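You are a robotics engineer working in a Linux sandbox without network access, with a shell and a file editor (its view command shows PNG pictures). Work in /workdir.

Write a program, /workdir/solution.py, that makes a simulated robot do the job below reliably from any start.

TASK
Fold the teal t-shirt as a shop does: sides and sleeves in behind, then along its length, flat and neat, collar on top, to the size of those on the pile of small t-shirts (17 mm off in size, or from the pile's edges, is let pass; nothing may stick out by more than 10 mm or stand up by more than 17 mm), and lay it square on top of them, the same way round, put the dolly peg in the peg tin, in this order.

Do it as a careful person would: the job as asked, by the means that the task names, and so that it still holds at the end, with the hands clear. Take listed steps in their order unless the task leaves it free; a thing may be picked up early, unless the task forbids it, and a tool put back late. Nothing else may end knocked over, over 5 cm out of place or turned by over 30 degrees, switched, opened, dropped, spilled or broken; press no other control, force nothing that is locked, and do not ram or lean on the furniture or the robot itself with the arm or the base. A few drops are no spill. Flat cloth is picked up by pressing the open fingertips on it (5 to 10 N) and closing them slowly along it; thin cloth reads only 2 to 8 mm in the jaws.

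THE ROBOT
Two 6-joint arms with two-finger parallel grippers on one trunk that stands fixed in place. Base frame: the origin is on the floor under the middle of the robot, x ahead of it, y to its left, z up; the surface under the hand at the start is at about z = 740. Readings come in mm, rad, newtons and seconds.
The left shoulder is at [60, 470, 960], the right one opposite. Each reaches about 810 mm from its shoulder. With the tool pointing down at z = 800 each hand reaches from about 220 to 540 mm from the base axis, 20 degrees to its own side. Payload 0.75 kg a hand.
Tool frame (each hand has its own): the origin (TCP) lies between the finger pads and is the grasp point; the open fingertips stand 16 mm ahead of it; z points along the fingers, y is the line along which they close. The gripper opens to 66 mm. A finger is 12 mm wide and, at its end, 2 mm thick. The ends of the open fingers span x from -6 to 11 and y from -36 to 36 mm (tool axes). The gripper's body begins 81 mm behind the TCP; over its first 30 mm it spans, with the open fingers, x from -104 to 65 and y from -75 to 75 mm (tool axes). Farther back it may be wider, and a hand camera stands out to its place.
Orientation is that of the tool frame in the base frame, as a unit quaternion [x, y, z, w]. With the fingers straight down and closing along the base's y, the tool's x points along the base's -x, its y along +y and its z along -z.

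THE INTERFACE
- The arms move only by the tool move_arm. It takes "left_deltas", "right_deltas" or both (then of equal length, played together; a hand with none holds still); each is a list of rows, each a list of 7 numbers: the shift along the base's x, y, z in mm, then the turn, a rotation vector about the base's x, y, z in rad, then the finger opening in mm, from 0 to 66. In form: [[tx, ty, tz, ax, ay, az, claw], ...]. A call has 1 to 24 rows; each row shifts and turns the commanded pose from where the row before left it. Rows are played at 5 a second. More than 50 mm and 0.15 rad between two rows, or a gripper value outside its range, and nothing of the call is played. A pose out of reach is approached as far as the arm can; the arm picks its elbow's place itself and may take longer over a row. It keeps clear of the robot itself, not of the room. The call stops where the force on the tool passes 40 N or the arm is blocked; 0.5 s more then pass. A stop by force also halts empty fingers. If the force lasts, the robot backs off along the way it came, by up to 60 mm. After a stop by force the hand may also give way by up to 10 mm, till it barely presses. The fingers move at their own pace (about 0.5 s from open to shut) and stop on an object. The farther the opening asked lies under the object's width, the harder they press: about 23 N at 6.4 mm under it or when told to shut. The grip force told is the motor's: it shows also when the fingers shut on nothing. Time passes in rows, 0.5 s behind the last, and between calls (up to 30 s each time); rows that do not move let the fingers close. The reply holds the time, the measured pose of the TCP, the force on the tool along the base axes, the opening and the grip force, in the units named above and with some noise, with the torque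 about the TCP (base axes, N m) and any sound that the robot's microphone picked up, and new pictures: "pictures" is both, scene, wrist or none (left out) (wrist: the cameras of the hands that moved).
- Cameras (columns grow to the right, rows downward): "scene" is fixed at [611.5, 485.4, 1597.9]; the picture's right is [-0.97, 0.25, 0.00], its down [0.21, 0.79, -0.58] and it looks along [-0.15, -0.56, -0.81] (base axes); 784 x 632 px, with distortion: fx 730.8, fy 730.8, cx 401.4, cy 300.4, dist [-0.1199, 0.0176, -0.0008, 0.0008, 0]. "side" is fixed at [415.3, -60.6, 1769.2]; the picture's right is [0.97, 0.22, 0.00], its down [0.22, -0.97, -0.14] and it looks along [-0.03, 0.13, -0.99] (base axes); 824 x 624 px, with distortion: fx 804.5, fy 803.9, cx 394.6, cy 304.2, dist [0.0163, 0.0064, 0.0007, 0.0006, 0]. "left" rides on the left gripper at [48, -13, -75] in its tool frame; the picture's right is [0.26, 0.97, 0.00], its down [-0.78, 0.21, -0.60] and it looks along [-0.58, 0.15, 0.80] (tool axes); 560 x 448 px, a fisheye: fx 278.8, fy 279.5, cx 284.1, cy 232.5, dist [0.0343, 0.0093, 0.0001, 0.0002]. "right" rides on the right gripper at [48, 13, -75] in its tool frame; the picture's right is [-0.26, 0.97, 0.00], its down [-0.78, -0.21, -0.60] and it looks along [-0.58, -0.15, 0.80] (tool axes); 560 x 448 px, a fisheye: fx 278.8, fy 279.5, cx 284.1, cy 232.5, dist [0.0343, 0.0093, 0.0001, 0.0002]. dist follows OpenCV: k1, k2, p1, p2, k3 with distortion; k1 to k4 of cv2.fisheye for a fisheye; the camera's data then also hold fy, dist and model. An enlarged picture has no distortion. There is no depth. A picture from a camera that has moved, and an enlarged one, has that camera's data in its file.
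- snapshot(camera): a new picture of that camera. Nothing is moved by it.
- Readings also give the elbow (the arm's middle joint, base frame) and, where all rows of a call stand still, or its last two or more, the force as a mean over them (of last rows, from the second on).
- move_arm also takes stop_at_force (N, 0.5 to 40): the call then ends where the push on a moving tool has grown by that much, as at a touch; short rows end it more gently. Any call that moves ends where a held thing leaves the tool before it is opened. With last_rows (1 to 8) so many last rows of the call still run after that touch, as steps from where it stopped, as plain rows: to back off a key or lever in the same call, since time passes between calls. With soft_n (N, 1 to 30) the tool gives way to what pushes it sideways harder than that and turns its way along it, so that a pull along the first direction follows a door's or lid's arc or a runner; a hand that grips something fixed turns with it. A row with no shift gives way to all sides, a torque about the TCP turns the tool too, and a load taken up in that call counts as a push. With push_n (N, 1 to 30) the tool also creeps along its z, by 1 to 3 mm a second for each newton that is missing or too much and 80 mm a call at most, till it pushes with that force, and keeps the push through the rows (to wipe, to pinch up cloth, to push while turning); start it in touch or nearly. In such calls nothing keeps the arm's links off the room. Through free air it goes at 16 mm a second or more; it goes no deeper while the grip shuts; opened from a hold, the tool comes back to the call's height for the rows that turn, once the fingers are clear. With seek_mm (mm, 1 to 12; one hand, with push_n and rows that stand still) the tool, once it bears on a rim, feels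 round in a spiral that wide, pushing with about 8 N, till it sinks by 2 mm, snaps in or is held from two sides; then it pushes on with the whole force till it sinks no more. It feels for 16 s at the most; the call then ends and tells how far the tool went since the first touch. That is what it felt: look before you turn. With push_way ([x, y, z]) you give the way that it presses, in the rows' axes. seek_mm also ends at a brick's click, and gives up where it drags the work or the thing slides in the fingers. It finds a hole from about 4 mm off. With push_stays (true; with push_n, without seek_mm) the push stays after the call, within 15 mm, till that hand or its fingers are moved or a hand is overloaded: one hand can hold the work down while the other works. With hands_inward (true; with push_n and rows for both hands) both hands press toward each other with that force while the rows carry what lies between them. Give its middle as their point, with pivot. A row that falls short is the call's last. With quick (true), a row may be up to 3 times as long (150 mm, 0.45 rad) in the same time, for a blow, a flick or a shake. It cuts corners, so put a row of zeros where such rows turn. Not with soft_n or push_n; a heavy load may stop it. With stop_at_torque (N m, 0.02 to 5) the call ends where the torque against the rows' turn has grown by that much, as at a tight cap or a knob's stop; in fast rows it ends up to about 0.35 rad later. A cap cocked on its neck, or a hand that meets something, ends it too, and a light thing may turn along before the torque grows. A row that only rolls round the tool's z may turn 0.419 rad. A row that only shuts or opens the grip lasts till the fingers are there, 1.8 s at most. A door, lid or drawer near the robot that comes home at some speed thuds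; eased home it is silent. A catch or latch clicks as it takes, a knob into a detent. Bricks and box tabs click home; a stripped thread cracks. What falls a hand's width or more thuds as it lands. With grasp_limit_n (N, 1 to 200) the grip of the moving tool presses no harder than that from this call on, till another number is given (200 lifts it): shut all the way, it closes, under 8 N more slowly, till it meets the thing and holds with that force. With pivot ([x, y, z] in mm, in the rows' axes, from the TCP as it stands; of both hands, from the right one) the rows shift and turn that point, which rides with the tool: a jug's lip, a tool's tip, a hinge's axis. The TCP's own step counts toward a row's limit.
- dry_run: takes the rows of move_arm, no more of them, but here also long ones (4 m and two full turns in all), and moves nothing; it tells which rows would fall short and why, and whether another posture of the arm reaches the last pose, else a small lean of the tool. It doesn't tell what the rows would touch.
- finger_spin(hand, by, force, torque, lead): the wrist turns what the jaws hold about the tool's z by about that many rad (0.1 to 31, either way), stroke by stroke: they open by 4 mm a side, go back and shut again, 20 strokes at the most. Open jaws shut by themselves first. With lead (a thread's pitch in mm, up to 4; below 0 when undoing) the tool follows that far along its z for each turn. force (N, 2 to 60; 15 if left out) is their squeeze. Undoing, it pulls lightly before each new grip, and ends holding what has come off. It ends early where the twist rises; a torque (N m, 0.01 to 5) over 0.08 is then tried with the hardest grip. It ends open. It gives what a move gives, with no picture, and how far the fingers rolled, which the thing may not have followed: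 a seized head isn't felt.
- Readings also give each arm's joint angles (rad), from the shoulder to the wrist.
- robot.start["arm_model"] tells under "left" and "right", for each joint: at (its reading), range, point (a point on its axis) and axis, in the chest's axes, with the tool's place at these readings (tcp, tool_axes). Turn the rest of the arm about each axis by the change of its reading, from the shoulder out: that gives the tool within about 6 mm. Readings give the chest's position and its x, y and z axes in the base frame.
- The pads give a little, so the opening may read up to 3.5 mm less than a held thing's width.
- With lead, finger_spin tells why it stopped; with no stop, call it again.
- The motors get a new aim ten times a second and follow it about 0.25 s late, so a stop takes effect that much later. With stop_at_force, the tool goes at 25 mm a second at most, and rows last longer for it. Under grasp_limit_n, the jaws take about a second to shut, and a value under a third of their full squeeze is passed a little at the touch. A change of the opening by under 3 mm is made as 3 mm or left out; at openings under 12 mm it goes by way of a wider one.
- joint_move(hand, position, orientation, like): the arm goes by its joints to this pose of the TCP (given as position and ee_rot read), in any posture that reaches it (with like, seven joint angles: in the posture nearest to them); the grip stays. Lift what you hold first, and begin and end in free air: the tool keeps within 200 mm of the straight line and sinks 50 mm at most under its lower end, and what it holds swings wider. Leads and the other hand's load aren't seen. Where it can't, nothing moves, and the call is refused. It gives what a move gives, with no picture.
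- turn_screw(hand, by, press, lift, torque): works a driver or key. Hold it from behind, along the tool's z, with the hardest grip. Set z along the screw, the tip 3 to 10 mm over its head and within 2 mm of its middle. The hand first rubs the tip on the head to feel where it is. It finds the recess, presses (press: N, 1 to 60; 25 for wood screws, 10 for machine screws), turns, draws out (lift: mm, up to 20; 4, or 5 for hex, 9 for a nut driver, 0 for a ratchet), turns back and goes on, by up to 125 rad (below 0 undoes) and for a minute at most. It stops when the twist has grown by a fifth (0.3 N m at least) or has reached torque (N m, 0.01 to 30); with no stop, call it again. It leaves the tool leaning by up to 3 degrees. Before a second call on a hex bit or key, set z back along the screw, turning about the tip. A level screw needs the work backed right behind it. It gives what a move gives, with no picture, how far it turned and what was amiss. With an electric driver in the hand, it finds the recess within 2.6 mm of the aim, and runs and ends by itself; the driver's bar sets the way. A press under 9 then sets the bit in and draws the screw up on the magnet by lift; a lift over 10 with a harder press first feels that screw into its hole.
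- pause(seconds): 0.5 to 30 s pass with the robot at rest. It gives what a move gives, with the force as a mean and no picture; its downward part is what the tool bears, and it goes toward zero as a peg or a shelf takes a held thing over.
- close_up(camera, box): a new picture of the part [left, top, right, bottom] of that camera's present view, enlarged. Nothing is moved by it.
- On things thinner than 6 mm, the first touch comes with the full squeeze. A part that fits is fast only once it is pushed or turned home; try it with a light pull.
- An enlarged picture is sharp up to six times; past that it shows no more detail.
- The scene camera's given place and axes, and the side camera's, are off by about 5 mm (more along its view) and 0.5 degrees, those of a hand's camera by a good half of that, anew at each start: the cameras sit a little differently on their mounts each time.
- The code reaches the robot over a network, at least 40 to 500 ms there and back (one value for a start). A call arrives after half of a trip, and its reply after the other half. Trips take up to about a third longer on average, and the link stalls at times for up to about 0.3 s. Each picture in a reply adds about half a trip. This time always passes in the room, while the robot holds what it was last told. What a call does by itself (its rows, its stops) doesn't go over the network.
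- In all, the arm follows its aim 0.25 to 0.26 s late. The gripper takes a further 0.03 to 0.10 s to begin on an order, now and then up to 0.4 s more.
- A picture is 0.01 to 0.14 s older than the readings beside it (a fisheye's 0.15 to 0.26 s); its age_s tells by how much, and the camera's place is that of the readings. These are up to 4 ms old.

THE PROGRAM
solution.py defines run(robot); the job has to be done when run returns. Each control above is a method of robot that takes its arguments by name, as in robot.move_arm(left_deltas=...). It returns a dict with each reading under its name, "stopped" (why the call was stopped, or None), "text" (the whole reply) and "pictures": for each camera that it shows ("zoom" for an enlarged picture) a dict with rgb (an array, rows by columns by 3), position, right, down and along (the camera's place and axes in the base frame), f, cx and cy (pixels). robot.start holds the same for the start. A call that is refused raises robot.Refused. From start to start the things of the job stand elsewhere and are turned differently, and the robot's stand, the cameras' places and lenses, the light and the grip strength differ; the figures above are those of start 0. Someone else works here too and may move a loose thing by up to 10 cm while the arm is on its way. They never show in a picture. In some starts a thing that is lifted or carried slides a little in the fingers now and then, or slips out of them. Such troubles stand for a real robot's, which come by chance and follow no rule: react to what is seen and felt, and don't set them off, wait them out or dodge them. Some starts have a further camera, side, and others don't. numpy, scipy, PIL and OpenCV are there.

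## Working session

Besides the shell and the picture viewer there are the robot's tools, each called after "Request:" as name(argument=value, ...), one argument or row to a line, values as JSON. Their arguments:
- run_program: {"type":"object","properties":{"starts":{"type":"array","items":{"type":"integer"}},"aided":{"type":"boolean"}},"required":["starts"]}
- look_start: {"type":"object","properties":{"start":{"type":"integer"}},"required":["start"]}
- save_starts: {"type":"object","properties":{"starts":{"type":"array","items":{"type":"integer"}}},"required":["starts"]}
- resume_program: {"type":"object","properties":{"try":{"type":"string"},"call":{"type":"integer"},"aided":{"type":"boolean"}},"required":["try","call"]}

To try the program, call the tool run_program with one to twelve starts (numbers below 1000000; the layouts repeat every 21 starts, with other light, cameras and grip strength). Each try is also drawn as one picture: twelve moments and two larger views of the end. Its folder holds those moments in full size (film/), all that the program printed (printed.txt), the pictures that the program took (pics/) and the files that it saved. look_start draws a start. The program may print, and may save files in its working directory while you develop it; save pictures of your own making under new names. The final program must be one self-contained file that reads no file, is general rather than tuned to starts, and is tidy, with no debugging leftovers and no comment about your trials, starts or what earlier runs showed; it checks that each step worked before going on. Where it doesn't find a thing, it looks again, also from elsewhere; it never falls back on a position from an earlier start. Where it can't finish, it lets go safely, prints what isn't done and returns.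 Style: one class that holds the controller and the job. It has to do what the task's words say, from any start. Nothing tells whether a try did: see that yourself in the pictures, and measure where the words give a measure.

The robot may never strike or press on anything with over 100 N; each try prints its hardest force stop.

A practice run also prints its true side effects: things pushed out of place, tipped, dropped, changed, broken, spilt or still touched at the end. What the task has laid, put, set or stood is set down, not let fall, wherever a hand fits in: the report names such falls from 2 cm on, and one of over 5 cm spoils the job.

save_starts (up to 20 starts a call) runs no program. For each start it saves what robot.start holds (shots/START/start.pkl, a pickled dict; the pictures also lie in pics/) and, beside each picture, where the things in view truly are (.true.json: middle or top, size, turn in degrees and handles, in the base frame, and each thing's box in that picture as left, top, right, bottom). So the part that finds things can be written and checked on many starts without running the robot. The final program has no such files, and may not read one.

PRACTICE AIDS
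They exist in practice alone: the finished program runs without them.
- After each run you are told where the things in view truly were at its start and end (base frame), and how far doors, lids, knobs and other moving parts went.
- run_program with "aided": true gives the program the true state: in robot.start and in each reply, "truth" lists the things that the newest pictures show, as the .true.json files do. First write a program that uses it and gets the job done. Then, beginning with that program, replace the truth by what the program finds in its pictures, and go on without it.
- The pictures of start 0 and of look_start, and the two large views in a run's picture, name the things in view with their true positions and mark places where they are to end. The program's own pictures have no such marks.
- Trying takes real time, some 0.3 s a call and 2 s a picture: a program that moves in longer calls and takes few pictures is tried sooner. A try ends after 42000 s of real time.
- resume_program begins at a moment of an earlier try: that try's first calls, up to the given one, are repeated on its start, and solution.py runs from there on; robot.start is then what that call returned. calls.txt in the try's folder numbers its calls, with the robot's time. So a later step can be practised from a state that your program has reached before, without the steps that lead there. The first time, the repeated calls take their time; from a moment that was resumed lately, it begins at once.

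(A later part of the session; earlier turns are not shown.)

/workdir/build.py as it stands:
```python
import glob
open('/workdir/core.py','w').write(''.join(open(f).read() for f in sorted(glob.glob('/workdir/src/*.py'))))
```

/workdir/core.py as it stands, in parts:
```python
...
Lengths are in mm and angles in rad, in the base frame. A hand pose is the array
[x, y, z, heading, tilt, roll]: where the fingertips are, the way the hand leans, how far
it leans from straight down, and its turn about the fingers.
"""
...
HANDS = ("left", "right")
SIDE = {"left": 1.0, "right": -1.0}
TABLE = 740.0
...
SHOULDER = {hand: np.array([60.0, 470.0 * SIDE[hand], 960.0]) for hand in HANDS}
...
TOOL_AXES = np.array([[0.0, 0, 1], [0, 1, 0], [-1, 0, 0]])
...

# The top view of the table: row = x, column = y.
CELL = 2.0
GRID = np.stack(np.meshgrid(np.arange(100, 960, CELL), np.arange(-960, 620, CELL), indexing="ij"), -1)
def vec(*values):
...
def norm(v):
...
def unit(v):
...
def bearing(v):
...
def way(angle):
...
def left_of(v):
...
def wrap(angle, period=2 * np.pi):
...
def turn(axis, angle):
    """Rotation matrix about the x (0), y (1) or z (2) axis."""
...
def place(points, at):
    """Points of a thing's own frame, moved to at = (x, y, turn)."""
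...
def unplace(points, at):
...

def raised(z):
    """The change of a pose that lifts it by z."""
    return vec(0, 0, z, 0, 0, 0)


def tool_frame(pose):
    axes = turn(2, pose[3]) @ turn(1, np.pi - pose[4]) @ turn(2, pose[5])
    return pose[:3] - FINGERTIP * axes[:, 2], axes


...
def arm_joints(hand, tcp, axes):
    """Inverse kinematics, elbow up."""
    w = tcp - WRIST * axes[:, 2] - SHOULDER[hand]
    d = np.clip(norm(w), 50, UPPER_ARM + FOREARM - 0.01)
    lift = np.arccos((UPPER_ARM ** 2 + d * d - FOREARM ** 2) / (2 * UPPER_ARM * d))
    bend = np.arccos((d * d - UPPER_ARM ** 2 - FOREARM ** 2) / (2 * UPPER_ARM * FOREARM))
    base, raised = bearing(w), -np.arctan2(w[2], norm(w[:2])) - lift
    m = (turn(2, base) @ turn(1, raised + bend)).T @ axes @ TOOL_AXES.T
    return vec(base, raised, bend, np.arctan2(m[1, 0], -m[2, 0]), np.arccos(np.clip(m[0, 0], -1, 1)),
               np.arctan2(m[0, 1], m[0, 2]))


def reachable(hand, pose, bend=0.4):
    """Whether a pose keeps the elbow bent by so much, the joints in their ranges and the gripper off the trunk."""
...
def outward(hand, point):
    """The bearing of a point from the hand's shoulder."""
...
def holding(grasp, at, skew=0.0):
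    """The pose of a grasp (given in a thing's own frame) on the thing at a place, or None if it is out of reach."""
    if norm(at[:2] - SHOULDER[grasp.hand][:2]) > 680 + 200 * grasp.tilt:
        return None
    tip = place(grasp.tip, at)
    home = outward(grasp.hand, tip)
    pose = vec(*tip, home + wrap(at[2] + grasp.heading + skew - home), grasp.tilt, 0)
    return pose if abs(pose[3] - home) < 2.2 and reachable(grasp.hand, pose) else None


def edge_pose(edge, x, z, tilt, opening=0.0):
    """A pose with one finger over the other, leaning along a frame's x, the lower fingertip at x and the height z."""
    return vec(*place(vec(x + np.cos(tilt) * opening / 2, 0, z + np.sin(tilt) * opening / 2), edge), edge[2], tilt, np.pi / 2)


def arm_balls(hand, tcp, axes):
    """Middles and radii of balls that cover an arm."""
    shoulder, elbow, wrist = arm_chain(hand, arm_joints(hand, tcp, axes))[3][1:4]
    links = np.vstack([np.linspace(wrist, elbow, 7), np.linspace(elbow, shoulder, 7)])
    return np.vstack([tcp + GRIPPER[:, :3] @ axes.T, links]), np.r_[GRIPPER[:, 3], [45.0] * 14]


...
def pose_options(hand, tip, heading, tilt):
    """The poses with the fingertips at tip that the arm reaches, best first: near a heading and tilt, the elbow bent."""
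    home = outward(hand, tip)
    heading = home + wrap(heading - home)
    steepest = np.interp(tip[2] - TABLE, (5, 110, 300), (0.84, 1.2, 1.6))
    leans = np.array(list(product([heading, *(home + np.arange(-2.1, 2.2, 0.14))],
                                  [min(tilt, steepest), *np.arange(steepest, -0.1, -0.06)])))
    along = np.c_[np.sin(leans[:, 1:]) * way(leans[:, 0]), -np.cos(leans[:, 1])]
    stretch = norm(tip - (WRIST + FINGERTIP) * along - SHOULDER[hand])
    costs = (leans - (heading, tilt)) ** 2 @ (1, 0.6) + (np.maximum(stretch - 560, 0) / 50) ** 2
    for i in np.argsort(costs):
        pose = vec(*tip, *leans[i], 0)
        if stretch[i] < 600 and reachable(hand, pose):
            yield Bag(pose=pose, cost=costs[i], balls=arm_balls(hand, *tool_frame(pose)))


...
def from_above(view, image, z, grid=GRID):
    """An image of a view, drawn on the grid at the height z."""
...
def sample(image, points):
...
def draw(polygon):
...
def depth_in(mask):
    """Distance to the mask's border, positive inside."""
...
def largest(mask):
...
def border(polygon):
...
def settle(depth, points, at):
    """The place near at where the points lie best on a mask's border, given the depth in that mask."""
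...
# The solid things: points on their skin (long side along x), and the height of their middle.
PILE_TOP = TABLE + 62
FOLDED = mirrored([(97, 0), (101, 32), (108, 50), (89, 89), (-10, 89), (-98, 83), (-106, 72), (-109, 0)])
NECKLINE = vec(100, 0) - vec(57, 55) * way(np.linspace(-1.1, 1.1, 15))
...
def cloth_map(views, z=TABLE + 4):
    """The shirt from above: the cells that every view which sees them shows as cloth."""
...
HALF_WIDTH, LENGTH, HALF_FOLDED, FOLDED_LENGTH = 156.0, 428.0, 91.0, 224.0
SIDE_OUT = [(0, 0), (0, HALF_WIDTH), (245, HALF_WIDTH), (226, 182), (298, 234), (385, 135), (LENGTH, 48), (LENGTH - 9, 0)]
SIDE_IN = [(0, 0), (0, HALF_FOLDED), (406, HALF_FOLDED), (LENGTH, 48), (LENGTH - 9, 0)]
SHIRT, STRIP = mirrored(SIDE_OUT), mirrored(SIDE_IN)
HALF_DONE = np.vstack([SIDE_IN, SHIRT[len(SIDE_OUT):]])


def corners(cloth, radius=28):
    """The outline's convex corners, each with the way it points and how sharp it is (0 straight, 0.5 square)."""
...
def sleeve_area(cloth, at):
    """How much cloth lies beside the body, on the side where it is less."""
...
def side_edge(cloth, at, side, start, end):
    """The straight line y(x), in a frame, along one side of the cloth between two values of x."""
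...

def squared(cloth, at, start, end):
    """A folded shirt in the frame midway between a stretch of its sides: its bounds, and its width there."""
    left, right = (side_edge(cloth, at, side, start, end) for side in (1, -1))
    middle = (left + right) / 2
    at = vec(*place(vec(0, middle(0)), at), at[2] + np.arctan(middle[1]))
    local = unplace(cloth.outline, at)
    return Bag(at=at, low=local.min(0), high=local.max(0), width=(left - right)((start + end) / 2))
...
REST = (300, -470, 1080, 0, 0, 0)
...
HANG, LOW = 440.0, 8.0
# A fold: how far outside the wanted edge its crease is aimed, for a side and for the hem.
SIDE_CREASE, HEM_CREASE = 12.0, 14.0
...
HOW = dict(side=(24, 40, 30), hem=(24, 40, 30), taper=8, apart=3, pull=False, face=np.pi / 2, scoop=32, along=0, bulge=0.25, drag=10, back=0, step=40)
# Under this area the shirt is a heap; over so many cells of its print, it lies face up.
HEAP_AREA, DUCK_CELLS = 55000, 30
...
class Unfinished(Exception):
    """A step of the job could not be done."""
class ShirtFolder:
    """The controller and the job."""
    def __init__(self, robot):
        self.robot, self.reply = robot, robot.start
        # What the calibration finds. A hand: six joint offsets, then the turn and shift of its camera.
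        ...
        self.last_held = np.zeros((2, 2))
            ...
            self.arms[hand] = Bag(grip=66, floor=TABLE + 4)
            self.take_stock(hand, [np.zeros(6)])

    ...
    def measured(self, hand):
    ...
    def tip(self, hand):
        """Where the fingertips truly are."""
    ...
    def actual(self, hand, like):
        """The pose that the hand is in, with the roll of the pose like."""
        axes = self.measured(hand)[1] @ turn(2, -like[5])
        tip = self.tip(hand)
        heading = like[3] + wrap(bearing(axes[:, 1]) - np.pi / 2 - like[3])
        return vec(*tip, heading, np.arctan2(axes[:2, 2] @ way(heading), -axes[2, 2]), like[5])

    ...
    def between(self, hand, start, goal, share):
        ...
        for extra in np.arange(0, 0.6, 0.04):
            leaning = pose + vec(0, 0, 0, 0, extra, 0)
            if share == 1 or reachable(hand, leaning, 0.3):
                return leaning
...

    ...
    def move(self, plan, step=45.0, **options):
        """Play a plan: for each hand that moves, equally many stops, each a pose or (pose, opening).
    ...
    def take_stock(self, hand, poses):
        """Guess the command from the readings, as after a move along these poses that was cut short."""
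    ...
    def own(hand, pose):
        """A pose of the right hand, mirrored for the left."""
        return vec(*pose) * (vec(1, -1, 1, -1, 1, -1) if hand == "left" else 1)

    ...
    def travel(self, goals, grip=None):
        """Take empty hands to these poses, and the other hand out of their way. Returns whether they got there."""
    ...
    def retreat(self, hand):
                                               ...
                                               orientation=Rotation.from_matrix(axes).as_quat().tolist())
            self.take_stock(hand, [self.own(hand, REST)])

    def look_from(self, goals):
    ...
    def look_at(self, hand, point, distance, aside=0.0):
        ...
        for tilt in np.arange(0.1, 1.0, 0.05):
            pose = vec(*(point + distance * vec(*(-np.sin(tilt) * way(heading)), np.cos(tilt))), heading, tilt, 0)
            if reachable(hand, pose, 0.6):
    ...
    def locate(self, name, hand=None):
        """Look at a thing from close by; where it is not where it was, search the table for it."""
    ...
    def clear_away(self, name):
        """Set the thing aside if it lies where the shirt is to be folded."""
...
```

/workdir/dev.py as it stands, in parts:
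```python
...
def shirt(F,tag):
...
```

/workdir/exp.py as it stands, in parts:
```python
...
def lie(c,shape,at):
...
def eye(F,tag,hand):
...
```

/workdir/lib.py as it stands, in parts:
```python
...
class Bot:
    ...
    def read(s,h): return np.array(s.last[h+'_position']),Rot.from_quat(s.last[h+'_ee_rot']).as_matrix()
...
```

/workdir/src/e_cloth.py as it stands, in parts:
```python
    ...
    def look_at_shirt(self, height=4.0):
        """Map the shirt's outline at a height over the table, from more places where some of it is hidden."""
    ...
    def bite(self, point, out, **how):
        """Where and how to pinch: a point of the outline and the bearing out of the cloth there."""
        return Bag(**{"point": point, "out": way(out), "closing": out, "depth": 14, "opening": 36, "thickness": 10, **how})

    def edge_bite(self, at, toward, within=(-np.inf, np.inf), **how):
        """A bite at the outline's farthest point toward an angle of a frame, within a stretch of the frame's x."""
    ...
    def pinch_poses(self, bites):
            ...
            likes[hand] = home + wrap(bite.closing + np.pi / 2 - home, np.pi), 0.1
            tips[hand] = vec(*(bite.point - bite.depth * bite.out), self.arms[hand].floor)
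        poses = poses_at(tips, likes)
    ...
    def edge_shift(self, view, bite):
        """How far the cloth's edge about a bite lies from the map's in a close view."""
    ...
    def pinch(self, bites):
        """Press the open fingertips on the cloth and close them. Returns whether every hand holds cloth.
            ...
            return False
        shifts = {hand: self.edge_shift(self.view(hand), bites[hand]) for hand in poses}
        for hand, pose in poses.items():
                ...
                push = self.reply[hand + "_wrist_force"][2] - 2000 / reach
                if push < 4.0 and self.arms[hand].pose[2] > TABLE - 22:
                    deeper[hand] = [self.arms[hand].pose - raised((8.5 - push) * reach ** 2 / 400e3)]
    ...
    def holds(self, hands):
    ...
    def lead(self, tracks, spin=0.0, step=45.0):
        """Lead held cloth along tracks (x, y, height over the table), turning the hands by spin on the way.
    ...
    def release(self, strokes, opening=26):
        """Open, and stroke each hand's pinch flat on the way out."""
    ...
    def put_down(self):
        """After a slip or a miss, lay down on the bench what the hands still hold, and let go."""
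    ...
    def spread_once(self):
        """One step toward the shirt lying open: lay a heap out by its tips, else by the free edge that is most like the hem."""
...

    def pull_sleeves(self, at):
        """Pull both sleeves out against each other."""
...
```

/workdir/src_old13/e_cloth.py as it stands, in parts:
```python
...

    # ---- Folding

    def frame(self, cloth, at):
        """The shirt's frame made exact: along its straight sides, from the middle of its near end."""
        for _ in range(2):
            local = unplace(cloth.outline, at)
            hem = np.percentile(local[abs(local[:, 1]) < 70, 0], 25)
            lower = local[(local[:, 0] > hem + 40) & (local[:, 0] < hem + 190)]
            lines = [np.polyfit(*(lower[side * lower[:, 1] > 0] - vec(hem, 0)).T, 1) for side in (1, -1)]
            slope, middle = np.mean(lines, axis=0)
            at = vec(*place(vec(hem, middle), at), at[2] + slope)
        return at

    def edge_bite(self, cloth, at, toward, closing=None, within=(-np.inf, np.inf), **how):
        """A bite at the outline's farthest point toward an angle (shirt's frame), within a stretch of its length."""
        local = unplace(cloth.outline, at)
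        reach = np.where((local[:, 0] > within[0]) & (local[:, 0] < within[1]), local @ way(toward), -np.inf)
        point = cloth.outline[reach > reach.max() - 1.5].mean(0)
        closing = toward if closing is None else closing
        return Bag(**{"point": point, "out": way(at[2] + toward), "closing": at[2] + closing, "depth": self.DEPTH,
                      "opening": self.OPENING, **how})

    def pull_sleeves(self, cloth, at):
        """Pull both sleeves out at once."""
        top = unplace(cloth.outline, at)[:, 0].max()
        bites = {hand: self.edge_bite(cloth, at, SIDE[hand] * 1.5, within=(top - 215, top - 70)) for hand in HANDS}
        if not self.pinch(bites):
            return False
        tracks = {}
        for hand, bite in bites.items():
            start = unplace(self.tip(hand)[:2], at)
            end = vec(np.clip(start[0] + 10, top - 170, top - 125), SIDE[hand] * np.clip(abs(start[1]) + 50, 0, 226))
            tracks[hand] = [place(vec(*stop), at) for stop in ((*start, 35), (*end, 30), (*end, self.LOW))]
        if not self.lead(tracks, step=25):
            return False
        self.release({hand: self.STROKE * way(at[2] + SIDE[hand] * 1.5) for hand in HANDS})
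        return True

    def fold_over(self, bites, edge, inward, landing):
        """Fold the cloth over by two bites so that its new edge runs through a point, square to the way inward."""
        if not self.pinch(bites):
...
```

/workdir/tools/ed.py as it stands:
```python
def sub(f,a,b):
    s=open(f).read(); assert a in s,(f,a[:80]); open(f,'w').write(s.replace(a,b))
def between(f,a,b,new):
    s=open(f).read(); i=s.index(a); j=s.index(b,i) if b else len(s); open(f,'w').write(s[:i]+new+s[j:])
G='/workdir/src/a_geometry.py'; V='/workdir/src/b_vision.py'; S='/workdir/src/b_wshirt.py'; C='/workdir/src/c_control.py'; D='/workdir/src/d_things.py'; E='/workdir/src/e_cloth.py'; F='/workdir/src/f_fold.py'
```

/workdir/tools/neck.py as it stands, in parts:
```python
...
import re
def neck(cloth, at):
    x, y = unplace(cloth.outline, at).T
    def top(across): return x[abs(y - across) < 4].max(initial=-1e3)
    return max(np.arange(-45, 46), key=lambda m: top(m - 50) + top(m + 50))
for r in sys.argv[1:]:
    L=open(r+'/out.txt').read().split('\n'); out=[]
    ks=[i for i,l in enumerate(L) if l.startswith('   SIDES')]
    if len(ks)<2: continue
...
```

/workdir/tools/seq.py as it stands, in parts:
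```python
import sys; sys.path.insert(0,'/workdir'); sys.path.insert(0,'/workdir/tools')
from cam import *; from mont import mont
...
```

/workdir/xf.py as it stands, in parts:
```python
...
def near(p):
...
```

View /workdir/b.png

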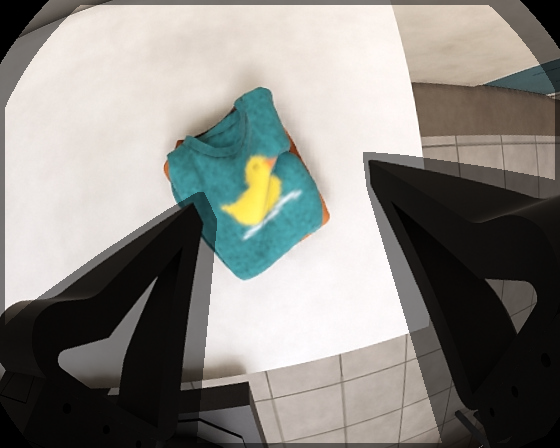

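```bash
cd /workdir && cp -r src src_old39 && cat > /tmp/e.py <<'E'
import sys; sys.path.insert(0,'/workdir/tools')
from ed import *
sub(G,'''[x, y, z, heading, tilt, roll]: where the fingertips are, the way the hand leans, how far
it leans from straight down, and its turn about the fingers.''','''[x, y, z, heading, tilt, roll, slant]: where the fingertips are, the way the hand leans, how far
it leans from straight down, its turn about the fingers, and its turn about their closing line.''')
sub(G,'''def raised(z):
    """The change of a pose that lifts it by z."""
    return vec(0, 0, z, 0, 0, 0)
''','''def make_pose(tip, heading=0.0, tilt=0.0, roll=0.0, slant=0.0):
    return vec(*tip, heading, tilt, roll, slant)


def raised(z):
    """The change of a pose that lifts it by z."""
    return make_pose((0, 0, z))
''')
sub(G,"turn(1, np.pi - pose[4]) @ turn(2, pose[5])\n","turn(1, np.pi - pose[4]) @ turn(2, pose[5]) @ turn(1, -pose[6])\n")
sub(G,'''    base, raised = bearing(w), -np.arctan2(w[2], norm(w[:2])) - lift
    m = (turn(2, base) @ turn(1, raised + bend)).T @ axes @ TOOL_AXES.T
    return vec(base, raised, bend,''','''    base, pitch = bearing(w), -np.arctan2(w[2], norm(w[:2])) - lift
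    m = (turn(2, base) @ turn(1, pitch + bend)).T @ axes @ TOOL_AXES.T
    return vec(base, pitch, bend,''')
sub(G,"pose = vec(*tip, home + wrap(at[2] + grasp.heading + skew - home), grasp.tilt, 0)","pose = make_pose(tip, home + wrap(at[2] + grasp.heading + skew - home), grasp.tilt)")
between(G,"def edge_pose(","def arm_balls",'''def edge_pose(at, tip, tilt, twist=0.0, slant=0.0):
    """A pose that holds an edge which runs along a frame's x; the fingers tilt toward its y and slant toward its x."""
    return make_pose(place(tip, at), at[2] + np.pi / 2 + twist, tilt, np.pi / 2, slant)


def opened(pose, opening):
    """The pose in which the lower of two open fingertips is where the shut ones are in this pose."""
    across = tool_frame(pose)[1][:, 1]
    return pose + make_pose(across * np.sign(across[2]) * opening / 2)


def in_reach(pose, stiffness, bend=0.45):
    """The nearest pose that the right hand reaches: drawn in, or tilted, a rad counting as so many mm."""
    inward = -way(outward("right", pose))
    changes = sorted(product(np.arange(0, 260, 8), np.arange(-1.2, 1.21, 0.06)), key=lambda c: c[0] + stiffness * abs(c[1]))
    poses = (pose + make_pose((*back * inward, 0), tilt=tilt) for back, tilt in changes)
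    return next((near for near in poses if abs(near[4]) < 1.35 and reachable("right", near, bend)), pose)


''')
sub(G,"pose = vec(*tip, *leans[i], 0)","pose = make_pose(tip, *leans[i])")

sub(C,"self.take_stock(hand, [np.zeros(6)])","self.take_stock(hand, [self.own(hand, REST)])")
sub(C,'''with the roll of the pose like."""
        axes = self.measured(hand)[1] @ turn(2, -like[5])''','''with the roll and the slant of the pose like."""
        axes = self.measured(hand)[1] @ turn(1, like[6]) @ turn(2, -like[5])''')
sub(C,"return vec(*tip, heading, np.arctan2(axes[:2, 2] @ way(heading), -axes[2, 2]), like[5])","return make_pose(tip, heading, np.arctan2(axes[:2, 2] @ way(heading), -axes[2, 2]), *like[5:])")
sub(C,"leaning = pose + vec(0, 0, 0, 0, extra, 0)","leaning = pose + make_pose((0, 0, 0), tilt=extra)")
sub(C,"if share == 1 or reachable(hand, leaning, 0.3):","if share == 1 or reachable(hand, leaning, 0.3):")
between(C,"# A fold: how far","# Under this area",'''# A fold: how far outside the wanted edge its crease is aimed, at the sleeve, at the hem's corner, and across the shirt.
SLEEVE_CREASE, CORNER_CREASE, CROSS_CREASE = 12.0, 4.0, 14.0
# Where the folded shirt is taken up; the jaws reach so far over its edge, so far from its collar end.
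PICK_PLACE, SCOOP, SCOOP_FROM_COLLAR = vec(490, -20, 0), 36.0, 100.0
# The fingertips' way up from that edge (y, height, tilt), and their way over the pile (x, y, height, tilt, twist):
# they sweep the hanging shirt across it, which tucks the free sleeve under, and then lay it back over that sleeve.
LIFT = [(40, 22, 0.45), (54, 50, 0.1), (81, 85, 0), (116, 135, 0), (96, 270, 0)]
APPROACH = (40, 170, 214, -0.2, 0)
SWEEP = [(26, -60, 204, -0.2, 0.2), (2, -122, 172, -0.2, 0.2)]
LAY_BACK = [(0, -104, 130, -0.4, 0.2), (0, -45, 99, -0.9, 0.07), (0, 20, 58, -1.2, -0.04), (0, 59, 15, -1.25, -0.06),
            (0, 49, 13, -1.25, -0.06)]
# Where the shirt on the pile may be pushed straight, and where it is patted flat.
NUDGES = [vec(x, y) for x in (-65, -15, 35) for y in (-40, 0, 40)]
PATS = [(52, 60), (52, 0), (52, -60), (-56, -60), (-56, 0), (-56, 60)]
''')

sub(D,"return vec(*pose) * (vec(1, -1, 1, -1, 1, -1) if hand == \"left\" else 1)","return vec(*pose, 0) * (vec(1, -1, 1, -1, 1, -1, 1) if hand == \"left\" else 1)")
sub(D,"pose = vec(*(point + distance * vec(*(-np.sin(tilt) * way(heading)), np.cos(tilt))), heading, tilt, 0)","pose = make_pose(point + distance * vec(*(-np.sin(tilt) * way(heading)), np.cos(tilt)), heading, tilt)")

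between(E,"    def pull_sleeves(",None,'''    def fetch(self):
        """Lift the shirt from on or beside the pile, and lay it down on the bench."""
        on_pile = depth_in(draw(place(FOLDED, self.things["pile"])))
        top = cloth_map(self.cloth.views, PILE_TOP + 10) or self.cloth
        room, base = np.minimum(top.depth, on_pile), PILE_TOP - TABLE
        if room.max() < 30:
            room, base = np.minimum(self.cloth.depth, -on_pile - 30), 0
        spots = GRID[room > min(room.max() - 3, 34)]
        point = spots[norm(spots - SHOULDER["right"][:2]).argmin()]
        bite = self.bite(point, outward("right", point) + np.pi / 2, depth=0, opening=54, thickness=25, base=base)
        if self.pinch({"right": bite}):
            self.lead({"right": [vec(*point, HANG), vec(*place(vec(200, 0), self.bench), HANG)]})
        self.put_down()

    def spread(self):
        """Get the shirt to lie flat on the bench, face down, its hem toward the robot. Returns its frame."""
        lays = 0
        for _ in range(14):
            cloth = self.look_at_shirt()
            if cloth.mask[draw(place(FOLDED * 1.25, self.things["pile"]))].any() and cloth.area < HEAP_AREA * 1.5:
                self.fetch()
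                continue
            fit = lie(cloth, SHIRT, self.bench)
            placed = norm(fit.at[:2] - self.bench[:2]) < 60 and abs(fit.at[2] - self.bench[2]) < 0.2
            if placed and len(cloth.duck) <= DUCK_CELLS and fit.overlap > 0.8 and fit.high[0] - fit.low[0] > 400:
                if fit.overlap > 0.905 - 0.012 * lays and sleeve_area(cloth, fit.at) > 4000 - 700 * lays:
                    return fit.at
                lays += 1
                self.last_held = np.zeros((2, 2))
            if not self.spread_once():
                self.put_down()
        raise Unfinished("the t-shirt could not be spread out")

''')
sub(E,'''        return Bag(**{"point": point, "out": way(out), "closing": out, "depth": 14, "opening": 36, "thickness": 10, **how})''',
'''        return Bag(**{**dict(point=point, out=way(out), closing=out, depth=14, opening=36, thickness=10, base=0), **how})''')
sub(E,"tips[hand] = vec(*(bite.point - bite.depth * bite.out), self.arms[hand].floor)","tips[hand] = vec(*(bite.point - bite.depth * bite.out), self.arms[hand].floor + bite.base)")
sub(E,"shifts = {hand: self.edge_shift(self.view(hand), bites[hand]) for hand in poses}","shifts = {hand: self.edge_shift(self.view(hand), bite) if bite.depth else vec(0, 0) for hand, bite in bites.items()}")
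sub(E,"self.arms[hand].pose[2] > TABLE - 22:","self.arms[hand].pose[2] > TABLE + bites[hand].base - 22:")

sub(S,'''def squared(cloth''','''def neck(cloth, at):
    """The y, in a frame, of the middle between the two high points beside the collar."""
    x, y = unplace(cloth.outline, at).T
    return max(np.arange(-30, 31), key=lambda middle: sum(x[abs(y - middle - side) < 4].max(initial=0) for side in (50, -50)))


def squared(cloth''')
s=open(S).read().rstrip('\n')
open(S,'w').write(s+'''


def nudge_for(off):
    """Where to press on the shirt, and how far to push there, to undo its offset (x, y, turn) on the pile."""
    def option(point):
        effect = np.vstack([np.eye(2), left_of(point) / GYRATION])
        push, miss = np.linalg.lstsq(effect, -off * vec(1, 1, GYRATION), rcond=None)[:2]
        return miss.sum(), point, effect.T @ effect @ push

    return min(map(option, NUDGES), key=lambda choice: choice[0])[1:]


''')
sub(S,"HALF_DONE = np.vstack([SIDE_IN, SHIRT[len(SIDE_OUT):]])\n","""HALF_DONE = np.vstack([SIDE_IN, SHIRT[len(SIDE_OUT):]])
# The folded shirt, about its middle: where it may be pushed, and the radius by which a push there turns it.
NUDGES, GYRATION = [vec(x, y) for x in (-65, -15, 35) for y in (-40, 0, 40)], 77.0
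""")
sub(C,'''# Where the shirt on the pile may be pushed straight, and where it is patted flat.
NUDGES = [vec(x, y) for x in (-65, -15, 35) for y in (-40, 0, 40)]
''','''# Where the shirt on the pile is patted flat.
''')
open(F,'w').write('''    # ---- Folding

    def fold_over(self, bites, shifts, landings):
        """Fold the cloth over: lead each bite in an arch to where its shift ends, and stroke it flat there."""
        tracks = {}
        for hand, bite in bites.items():
            rise = 0.4 * norm(shifts[hand])
            tracks[hand] = [vec(*(bite.held + shifts[hand] * (1 - np.cos(a)) / 2), rise * np.sin(a) + landings[hand] * min(a / 1.5, 1))
                            for a in np.linspace(0, np.pi - np.arcsin(min(24 / rise, 0.8)), 7)[1:]]
        if not self.lead(tracks, step=30):
            return False
        self.release({hand: 30 * unit(shifts[hand]) for hand in bites}, 40)
        return True

    def fold_side(self, at, hand, edge, landing):
        """Fold the side and the sleeve at this hand over the back, so that the fold comes to lie on the line edge."""
        side, other, line = SIDE[hand], HANDS[hand == "left"], self.cloth.outline
        corner = norm(line - self.edge_bite(at, side * 1.9, (-50, 60)).point).argmin()
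        bites = {hand: self.edge_bite(at, side * 1.7, (280, 292)),
                 other: self.bite(line[(corner - int(side * 10 / CELL)) % len(line)], at[2] + side * 1.7)}
        if not self.pinch(bites):
            return False
        shifts = {}
        for taker, outside in ((hand, SLEEVE_CREASE), (other, CORNER_CREASE)):
            x, y = unplace(bites[taker].mapped, at)
            shifts[taker] = 2 * (edge(x) + side * outside - y) * way(at[2] + np.pi / 2)
        return self.fold_over(bites, shifts, {hand: LOW + landing, other: LOW + 4})

    def right_edge(self, at):
        """The line for the second side's fold: along the first, with the collar midway between them."""
        left = side_edge(self.cloth, at, 1, 30, 380)
        at_collar = (left(380) - HALF_FOLDED + neck(self.cloth, at)) / 2 - HALF_FOLDED
        return np.poly1d(np.polyfit((30, 380), (left(30) - 2 * HALF_FOLDED + 6, at_collar), 1))

    def fold_hem(self, strip):
        """Fold the hem up toward the collar, so that the length is that of the shirts on the pile."""
        bites = {hand: self.edge_bite(strip.at, SIDE[hand] * 2.36, (-50, 60), depth=17, opening=44, thickness=18) for hand in HANDS}
        if not self.pinch(bites):
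            return False
        held = {hand: unplace(bite.mapped, strip.at) for hand, bite in bites.items()}
        crease, aside = strip.high[0] - FOLDED_LENGTH - CROSS_CREASE, (held["left"] + held["right"])[1] / 2 - 3
        shifts = {hand: place(vec(2 * (crease - x), 3 * SIDE[hand] - aside), vec(0, 0, strip.at[2])) for hand, (x, _) in held.items()}
        return self.fold_over(bites, shifts, {hand: LOW + 16 for hand in HANDS})

    def slide(self, at, goal):
        """Pull the folded shirt over the table to a place, by the corners of its fold."""
        bites = {hand: self.edge_bite(at, SIDE[hand] * 2.36, depth=15, opening=42, thickness=22) for hand in HANDS}
        if not self.pinch(bites):
            return False
        ends = {hand: place(unplace(self.tip(hand)[:2], at), goal) for hand in HANDS}
        if not self.lead({hand: [vec(*self.tip(hand)[:2], 12), vec(*ends[hand], 12)] for hand in HANDS}, goal[2] - at[2], 30):
            return False
        self.release({hand: vec(0, 0) for hand in HANDS})
        return True

    def checked(self, done, shape, at):
        """After a step, how the shirt lies against the shape that it should have now."""
        if not done:
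            self.put_down()
        return lie(self.look_at_shirt(14 if shape is FOLDED else 9), shape, at)

    def fold(self, at):
        """Fold the spread shirt and bring it near. Returns how it lies then, or None if a fold went wrong."""
        for hand, shape, landing in (("left", HALF_DONE, 6), ("right", STRIP, 14)):
            edge = np.poly1d([HALF_FOLDED + 6]) if hand == "left" else self.right_edge(at)
            for _ in range(3):
                fit = self.checked(self.fold_side(at, hand, edge, landing), shape, at)
                if max(fit.low[1] * SIDE[hand], fit.high[1] * SIDE[hand]) < 190:
                    break
            if fit.overlap < 0.75:
                return None
            at = fit.at
        for _ in range(3):
            strip = squared(self.cloth, at, 200, 380)
            fit = self.checked(self.fold_hem(strip), FOLDED, vec(*place(vec(strip.high[0] - 110, 0), strip.at), strip.at[2]))
            if fit.high[0] - fit.low[0] < 370:
                break
        for _ in range(4):
            if fit.overlap < 0.65:
                return None
            if norm(fit.at[:2] - PICK_PLACE[:2]) < 35:
                return squared(self.cloth, fit.at, -85, 65)
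            done = self.slide(fit.at, PICK_PLACE)
            fit = self.checked(done, FOLDED, PICK_PLACE if done else fit.at)
        return None

    # ---- Stacking

    def over_pile(self):
        """A view of the pile from straight above, or from as near to that as the arm reaches."""
        pile = self.things["pile"]
        heading = outward("right", pile)
        for back, height in product(range(0, 300, 20), (390, 350, 310)):
            pose = make_pose((*(pile[:2] - back * way(heading)), PILE_TOP + height), heading, np.arctan(back / height) + 0.17, 2.86)
            pose[:3] -= tool_frame(pose)[1] @ RIGHT_CAMERA
            if reachable("right", pose, 0.5):
                return self.look_from({"right": pose})[0]
        raise Unfinished("the pile is out of reach")

    def look_at_pile(self):
        """The pile's place, its x toward the collars: the end with the darker neckline."""
        at = self.locate("pile", "right")
        view, z = self.over_pile(), PILE_TOP - 9
        depth = depth_in(ndimage.binary_fill_holes(largest(from_above(view, view.masks.pile, z) > 0.5)))
        shade = from_above(view, view.masks.val, z)
        fits = [settle(depth, border(FOLDED), vec(*at[:2], wrap(at[2] + half))) for half in (0, np.pi)]
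        self.things["pile"] = max(fits, key=lambda at: np.mean(
            sample(shade, place(NECKLINE - vec(18, 0), at)) - sample(shade, place(NECKLINE, at))))
        return self.things["pile"]

    def scoop(self, edge, slant):
        """Slide the right hand's lower finger under the folded shirt, from its corner along the edge, and grip all layers."""
        arm = self.arms["right"]

        def at(x, y, z, opening=62):
            return opened(edge_pose(edge, (x, y, arm.floor + z), 0.82 + 0.13 * opening / 62, -slant), opening)

        if not self.travel({"right": at(-89, -15, 25)}, 62):
            return False
        self.move({"right": [at(-89, -15, -4)]}, step=12)
        arm.floor = np.clip(arm.floor + self.tip("right")[2] - at(0, 0, 0)[2], TABLE - 2, TABLE + 10)
        if self.move({"right": [at(-89, -15, 3), at(-89, 6, 1.5), at(0, SCOOP - 8, 2)]}, step=14):
            self.move({"right": [(at(0, SCOOP - 8 * gap / 62, 2.5, gap), gap) for gap in (46, 32, 18, 0, 0)]}, step=15)
        return self.holds(["right"])

    @staticmethod
    def way_onto(goal):
        """The poses that lay the hanging shirt on a place, with the fingers as little aslant as their reach allows."""
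        best = None
        for slant in np.arange(0, 0.9, 0.2):
            wanted = [edge_pose(goal, (x, y, PILE_TOP + z), *angles, slant) for x, y, z, *angles in SWEEP + LAY_BACK]
            poses = [in_reach(pose, 30) for pose in wanted]
            cost = 1.5 * slant + (abs(np.subtract(poses, wanted)) @ make_pose((0.05, 0.05, 0), tilt=1)).max()
            if best is None or cost < best.cost:
                best = Bag(cost=cost, slant=slant, sweep=poses[:len(SWEEP)], back=poses[len(SWEEP):])
            if best.cost < 1.5 * (slant + 0.2):
                break
        return best

    def stack(self, folded, pile):
        """Take the folded shirt by its right side, let it hang, and lay it on the pile, turned front up."""
        edge = vec(*place(vec(folded.high[0] - SCOOP_FROM_COLLAR, -folded.width / 2), folded.at), folded.at[2])
        goal = vec(*place(vec((folded.high[0] - folded.low[0]) / 2 - SCOOP_FROM_COLLAR, 0), pile), pile[2])
        path = self.way_onto(goal)
        if not self.scoop(edge, path.slant):
            return False
        floor, (x, y, z, *angles) = self.arms["right"].floor, APPROACH
        lift = [in_reach(edge_pose(edge, (0, y, floor + z), tilt, -path.slant * tilt / 0.82, path.slant * (1 - tilt / 0.82)), 3000, 0.6)
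                for y, z, tilt in LIFT]
        approach = [in_reach(edge_pose(goal, (x, y, PILE_TOP + z), *angles, path.slant), 200)]
        for poses, step in ((lift, 35), (approach, 48), (path.sweep, 35), (path.back, 25)):
            if not (self.move({"right": poses}, step) and self.holds(["right"])):
                return False
        end = opened(path.back[-1], 28)
        out = [in_reach(end + make_pose(place(shift, vec(0, 0, pile[2]))), 30, 0.3)
               for shift in ((-8, SCOOP + 16, 12), (-8, SCOOP + 22, 90))]
        self.move({"right": [(end, 36), *out]}, step=22)
        return True

    def look_on_pile(self):
        """How the shirt lies on the pile, in the pile's frame: its offset, its bounds, and its size."""
        pile, view = self.things["pile"], self.over_pile()
        cloth = cloth_map([view], PILE_TOP + 14)
        if cloth is None:
            return None
        fit, local = lie(cloth, FOLDED, pile), unplace(cloth.outline, pile)
        beside = (from_above(view, view.masks.pile, PILE_TOP - 9) > 0.5) & draw(place(FOLDED * 2, pile)) & ~draw(place(FOLDED * 1.2, pile))
        return Bag(off=vec(*unplace(fit.at[:2], pile), fit.at[2] - pile[2]), low=local.min(0), high=local.max(0), size=fit.high - fit.low,
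                   overlap=fit.overlap, face_up=len(cloth.duck) > 10 * DUCK_CELLS, pile_moved=beside.sum() * CELL ** 2 > 1500)

    def touch(self, track, opening):
        """Lead the right hand's open fingertips along a track over the pile's top."""
        pile = self.things["pile"]
        tips = place(np.array(track) + vec(0, 0, PILE_TOP), pile)
        farthest = tips[norm(tips - SHOULDER["right"]).argmax()]
        option = next(pose_options("right", farthest, pile[2] - np.pi / 2, 0.1), None)
        if option and self.travel({"right": make_pose(tips[0], *option.pose[3:])}, opening):
            self.move({"right": [make_pose(tip, *option.pose[3:]) for tip in tips[1:]]}, step=16)

    def tidy(self):
        """Push the shirt square on the pile and pat it flat. Returns whether it then lies as it should."""
        for _ in range(4):
            lying = self.look_on_pile()
            if not lying or lying.overlap < 0.6 or not lying.face_up:
                return False
            if norm(lying.off * vec(1, 1, 110)) < 6:
                break
            point, push = nudge_for(lying.off)
            end = point + unit(push) * min(norm(push) + 12, 42)
            self.touch([(*point, 53), (*point, 3), (*end, 3), (*end, 60)], 24)
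        self.touch([(*point, z) for point in PATS for z in (54, 9, 54)], 60)
        lying = self.look_on_pile()
        if not lying or lying.pile_moved:
            return False
        over = np.r_[-lying.low, lying.high] - np.tile(PILE_SIZE, 2) / 2
        return lying.overlap > 0.85 and -17 < over.min() and over.max() < 10 and abs(lying.size - PILE_SIZE).max() < 17

    # ---- The job

    def choose_bench(self):
        """The place for the hem: between the arms, as near as the table and the trunk allow."""
        self.bench = next(at for at in (vec(x, 0, 0) for x in np.arange(268, 800, 4))
                          if sample(self.room, place([(0, 150), (0, -150)], at)).min() > 10)

    def fold_and_stack(self):
        """Fold the shirt and lay it on the pile; begin anew where it slips or comes out untidy."""
        self.choose_bench()
        for name in ("tin", "peg"):
            self.clear_away(name)
        laid = 0
        for _ in range(7):
            folded = self.fold(self.spread())
            if folded is None:
                continue
            if not self.stack(folded, self.look_at_pile()):
                self.put_down()
                continue
            if self.tidy():
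                return
            laid += 1
            if laid == LAY_ATTEMPTS:
                raise Unfinished("the t-shirt is on the pile, but not as neatly as asked")
        raise Unfinished("the t-shirt is not folded and on the pile")

    def stand_clear(self):
        """Lay down what the hands still hold, and take them out of the way."""
        self.put_down()
        self.travel({hand: self.own(hand, REST) for hand in HANDS}, 66)

    def attempt(self, step):
        """Do a step, or say why it is not done. Returns whether it is done."""
        try:
            step()
        except (Unfinished, self.robot.Refused) as trouble:
            print(f"Not done ({step.__name__.replace('_', ' ')}): {trouble}")
            with suppress(self.robot.Refused):
                for hand in HANDS:
                    self.take_stock(hand, [self.arms[hand].pose])
                self.stand_clear()
            return False
        return True

    def run(self):
        if self.attempt(self.survey):
            for step in (self.fold_and_stack, self.put_tin_back, self.put_peg_in_tin, self.stand_clear):
                self.attempt(step)


def run(robot):
    ShirtFolder(robot).run()
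''')
sub(C,"# Under this area","# How often the shirt is laid on the pile at most.\nLAY_ATTEMPTS = 3\n# Under this area")
sub(V,"PILE_TOP = TABLE + 62\n","PILE_TOP, PILE_SIZE = TABLE + 62, vec(226, 186)\n")
sub(G,"\n# The top view of the table","# The right hand's camera, from the fingertips (tool axes).\nRIGHT_CAMERA = np.array([48.0, 13, -91])\n\n# The top view of the table")
E
python /tmp/e.py && python build.py && python -c "import core" && grep -n "vec(0,0,0,\*like\|,0)$" exp.py | cut -c1-200; grep -n "opened" src/e_cloth.py
```

```text
54:            p=vec(*(point+d*vec(*(-np.sin(t)*way(o+a)),np.cos(t))),o+a,t-.25,0)
61:    p=vec(0,0,0,*like); tcp,ax=tool_frame(p); p[:3]=at-(tcp+ax@vec(48,-13*SIDE[hand],-75)); return p
68:    ax=tool_frame(vec(0,0,0,*like))[1]@vec(-.58,-.15,.8)
```

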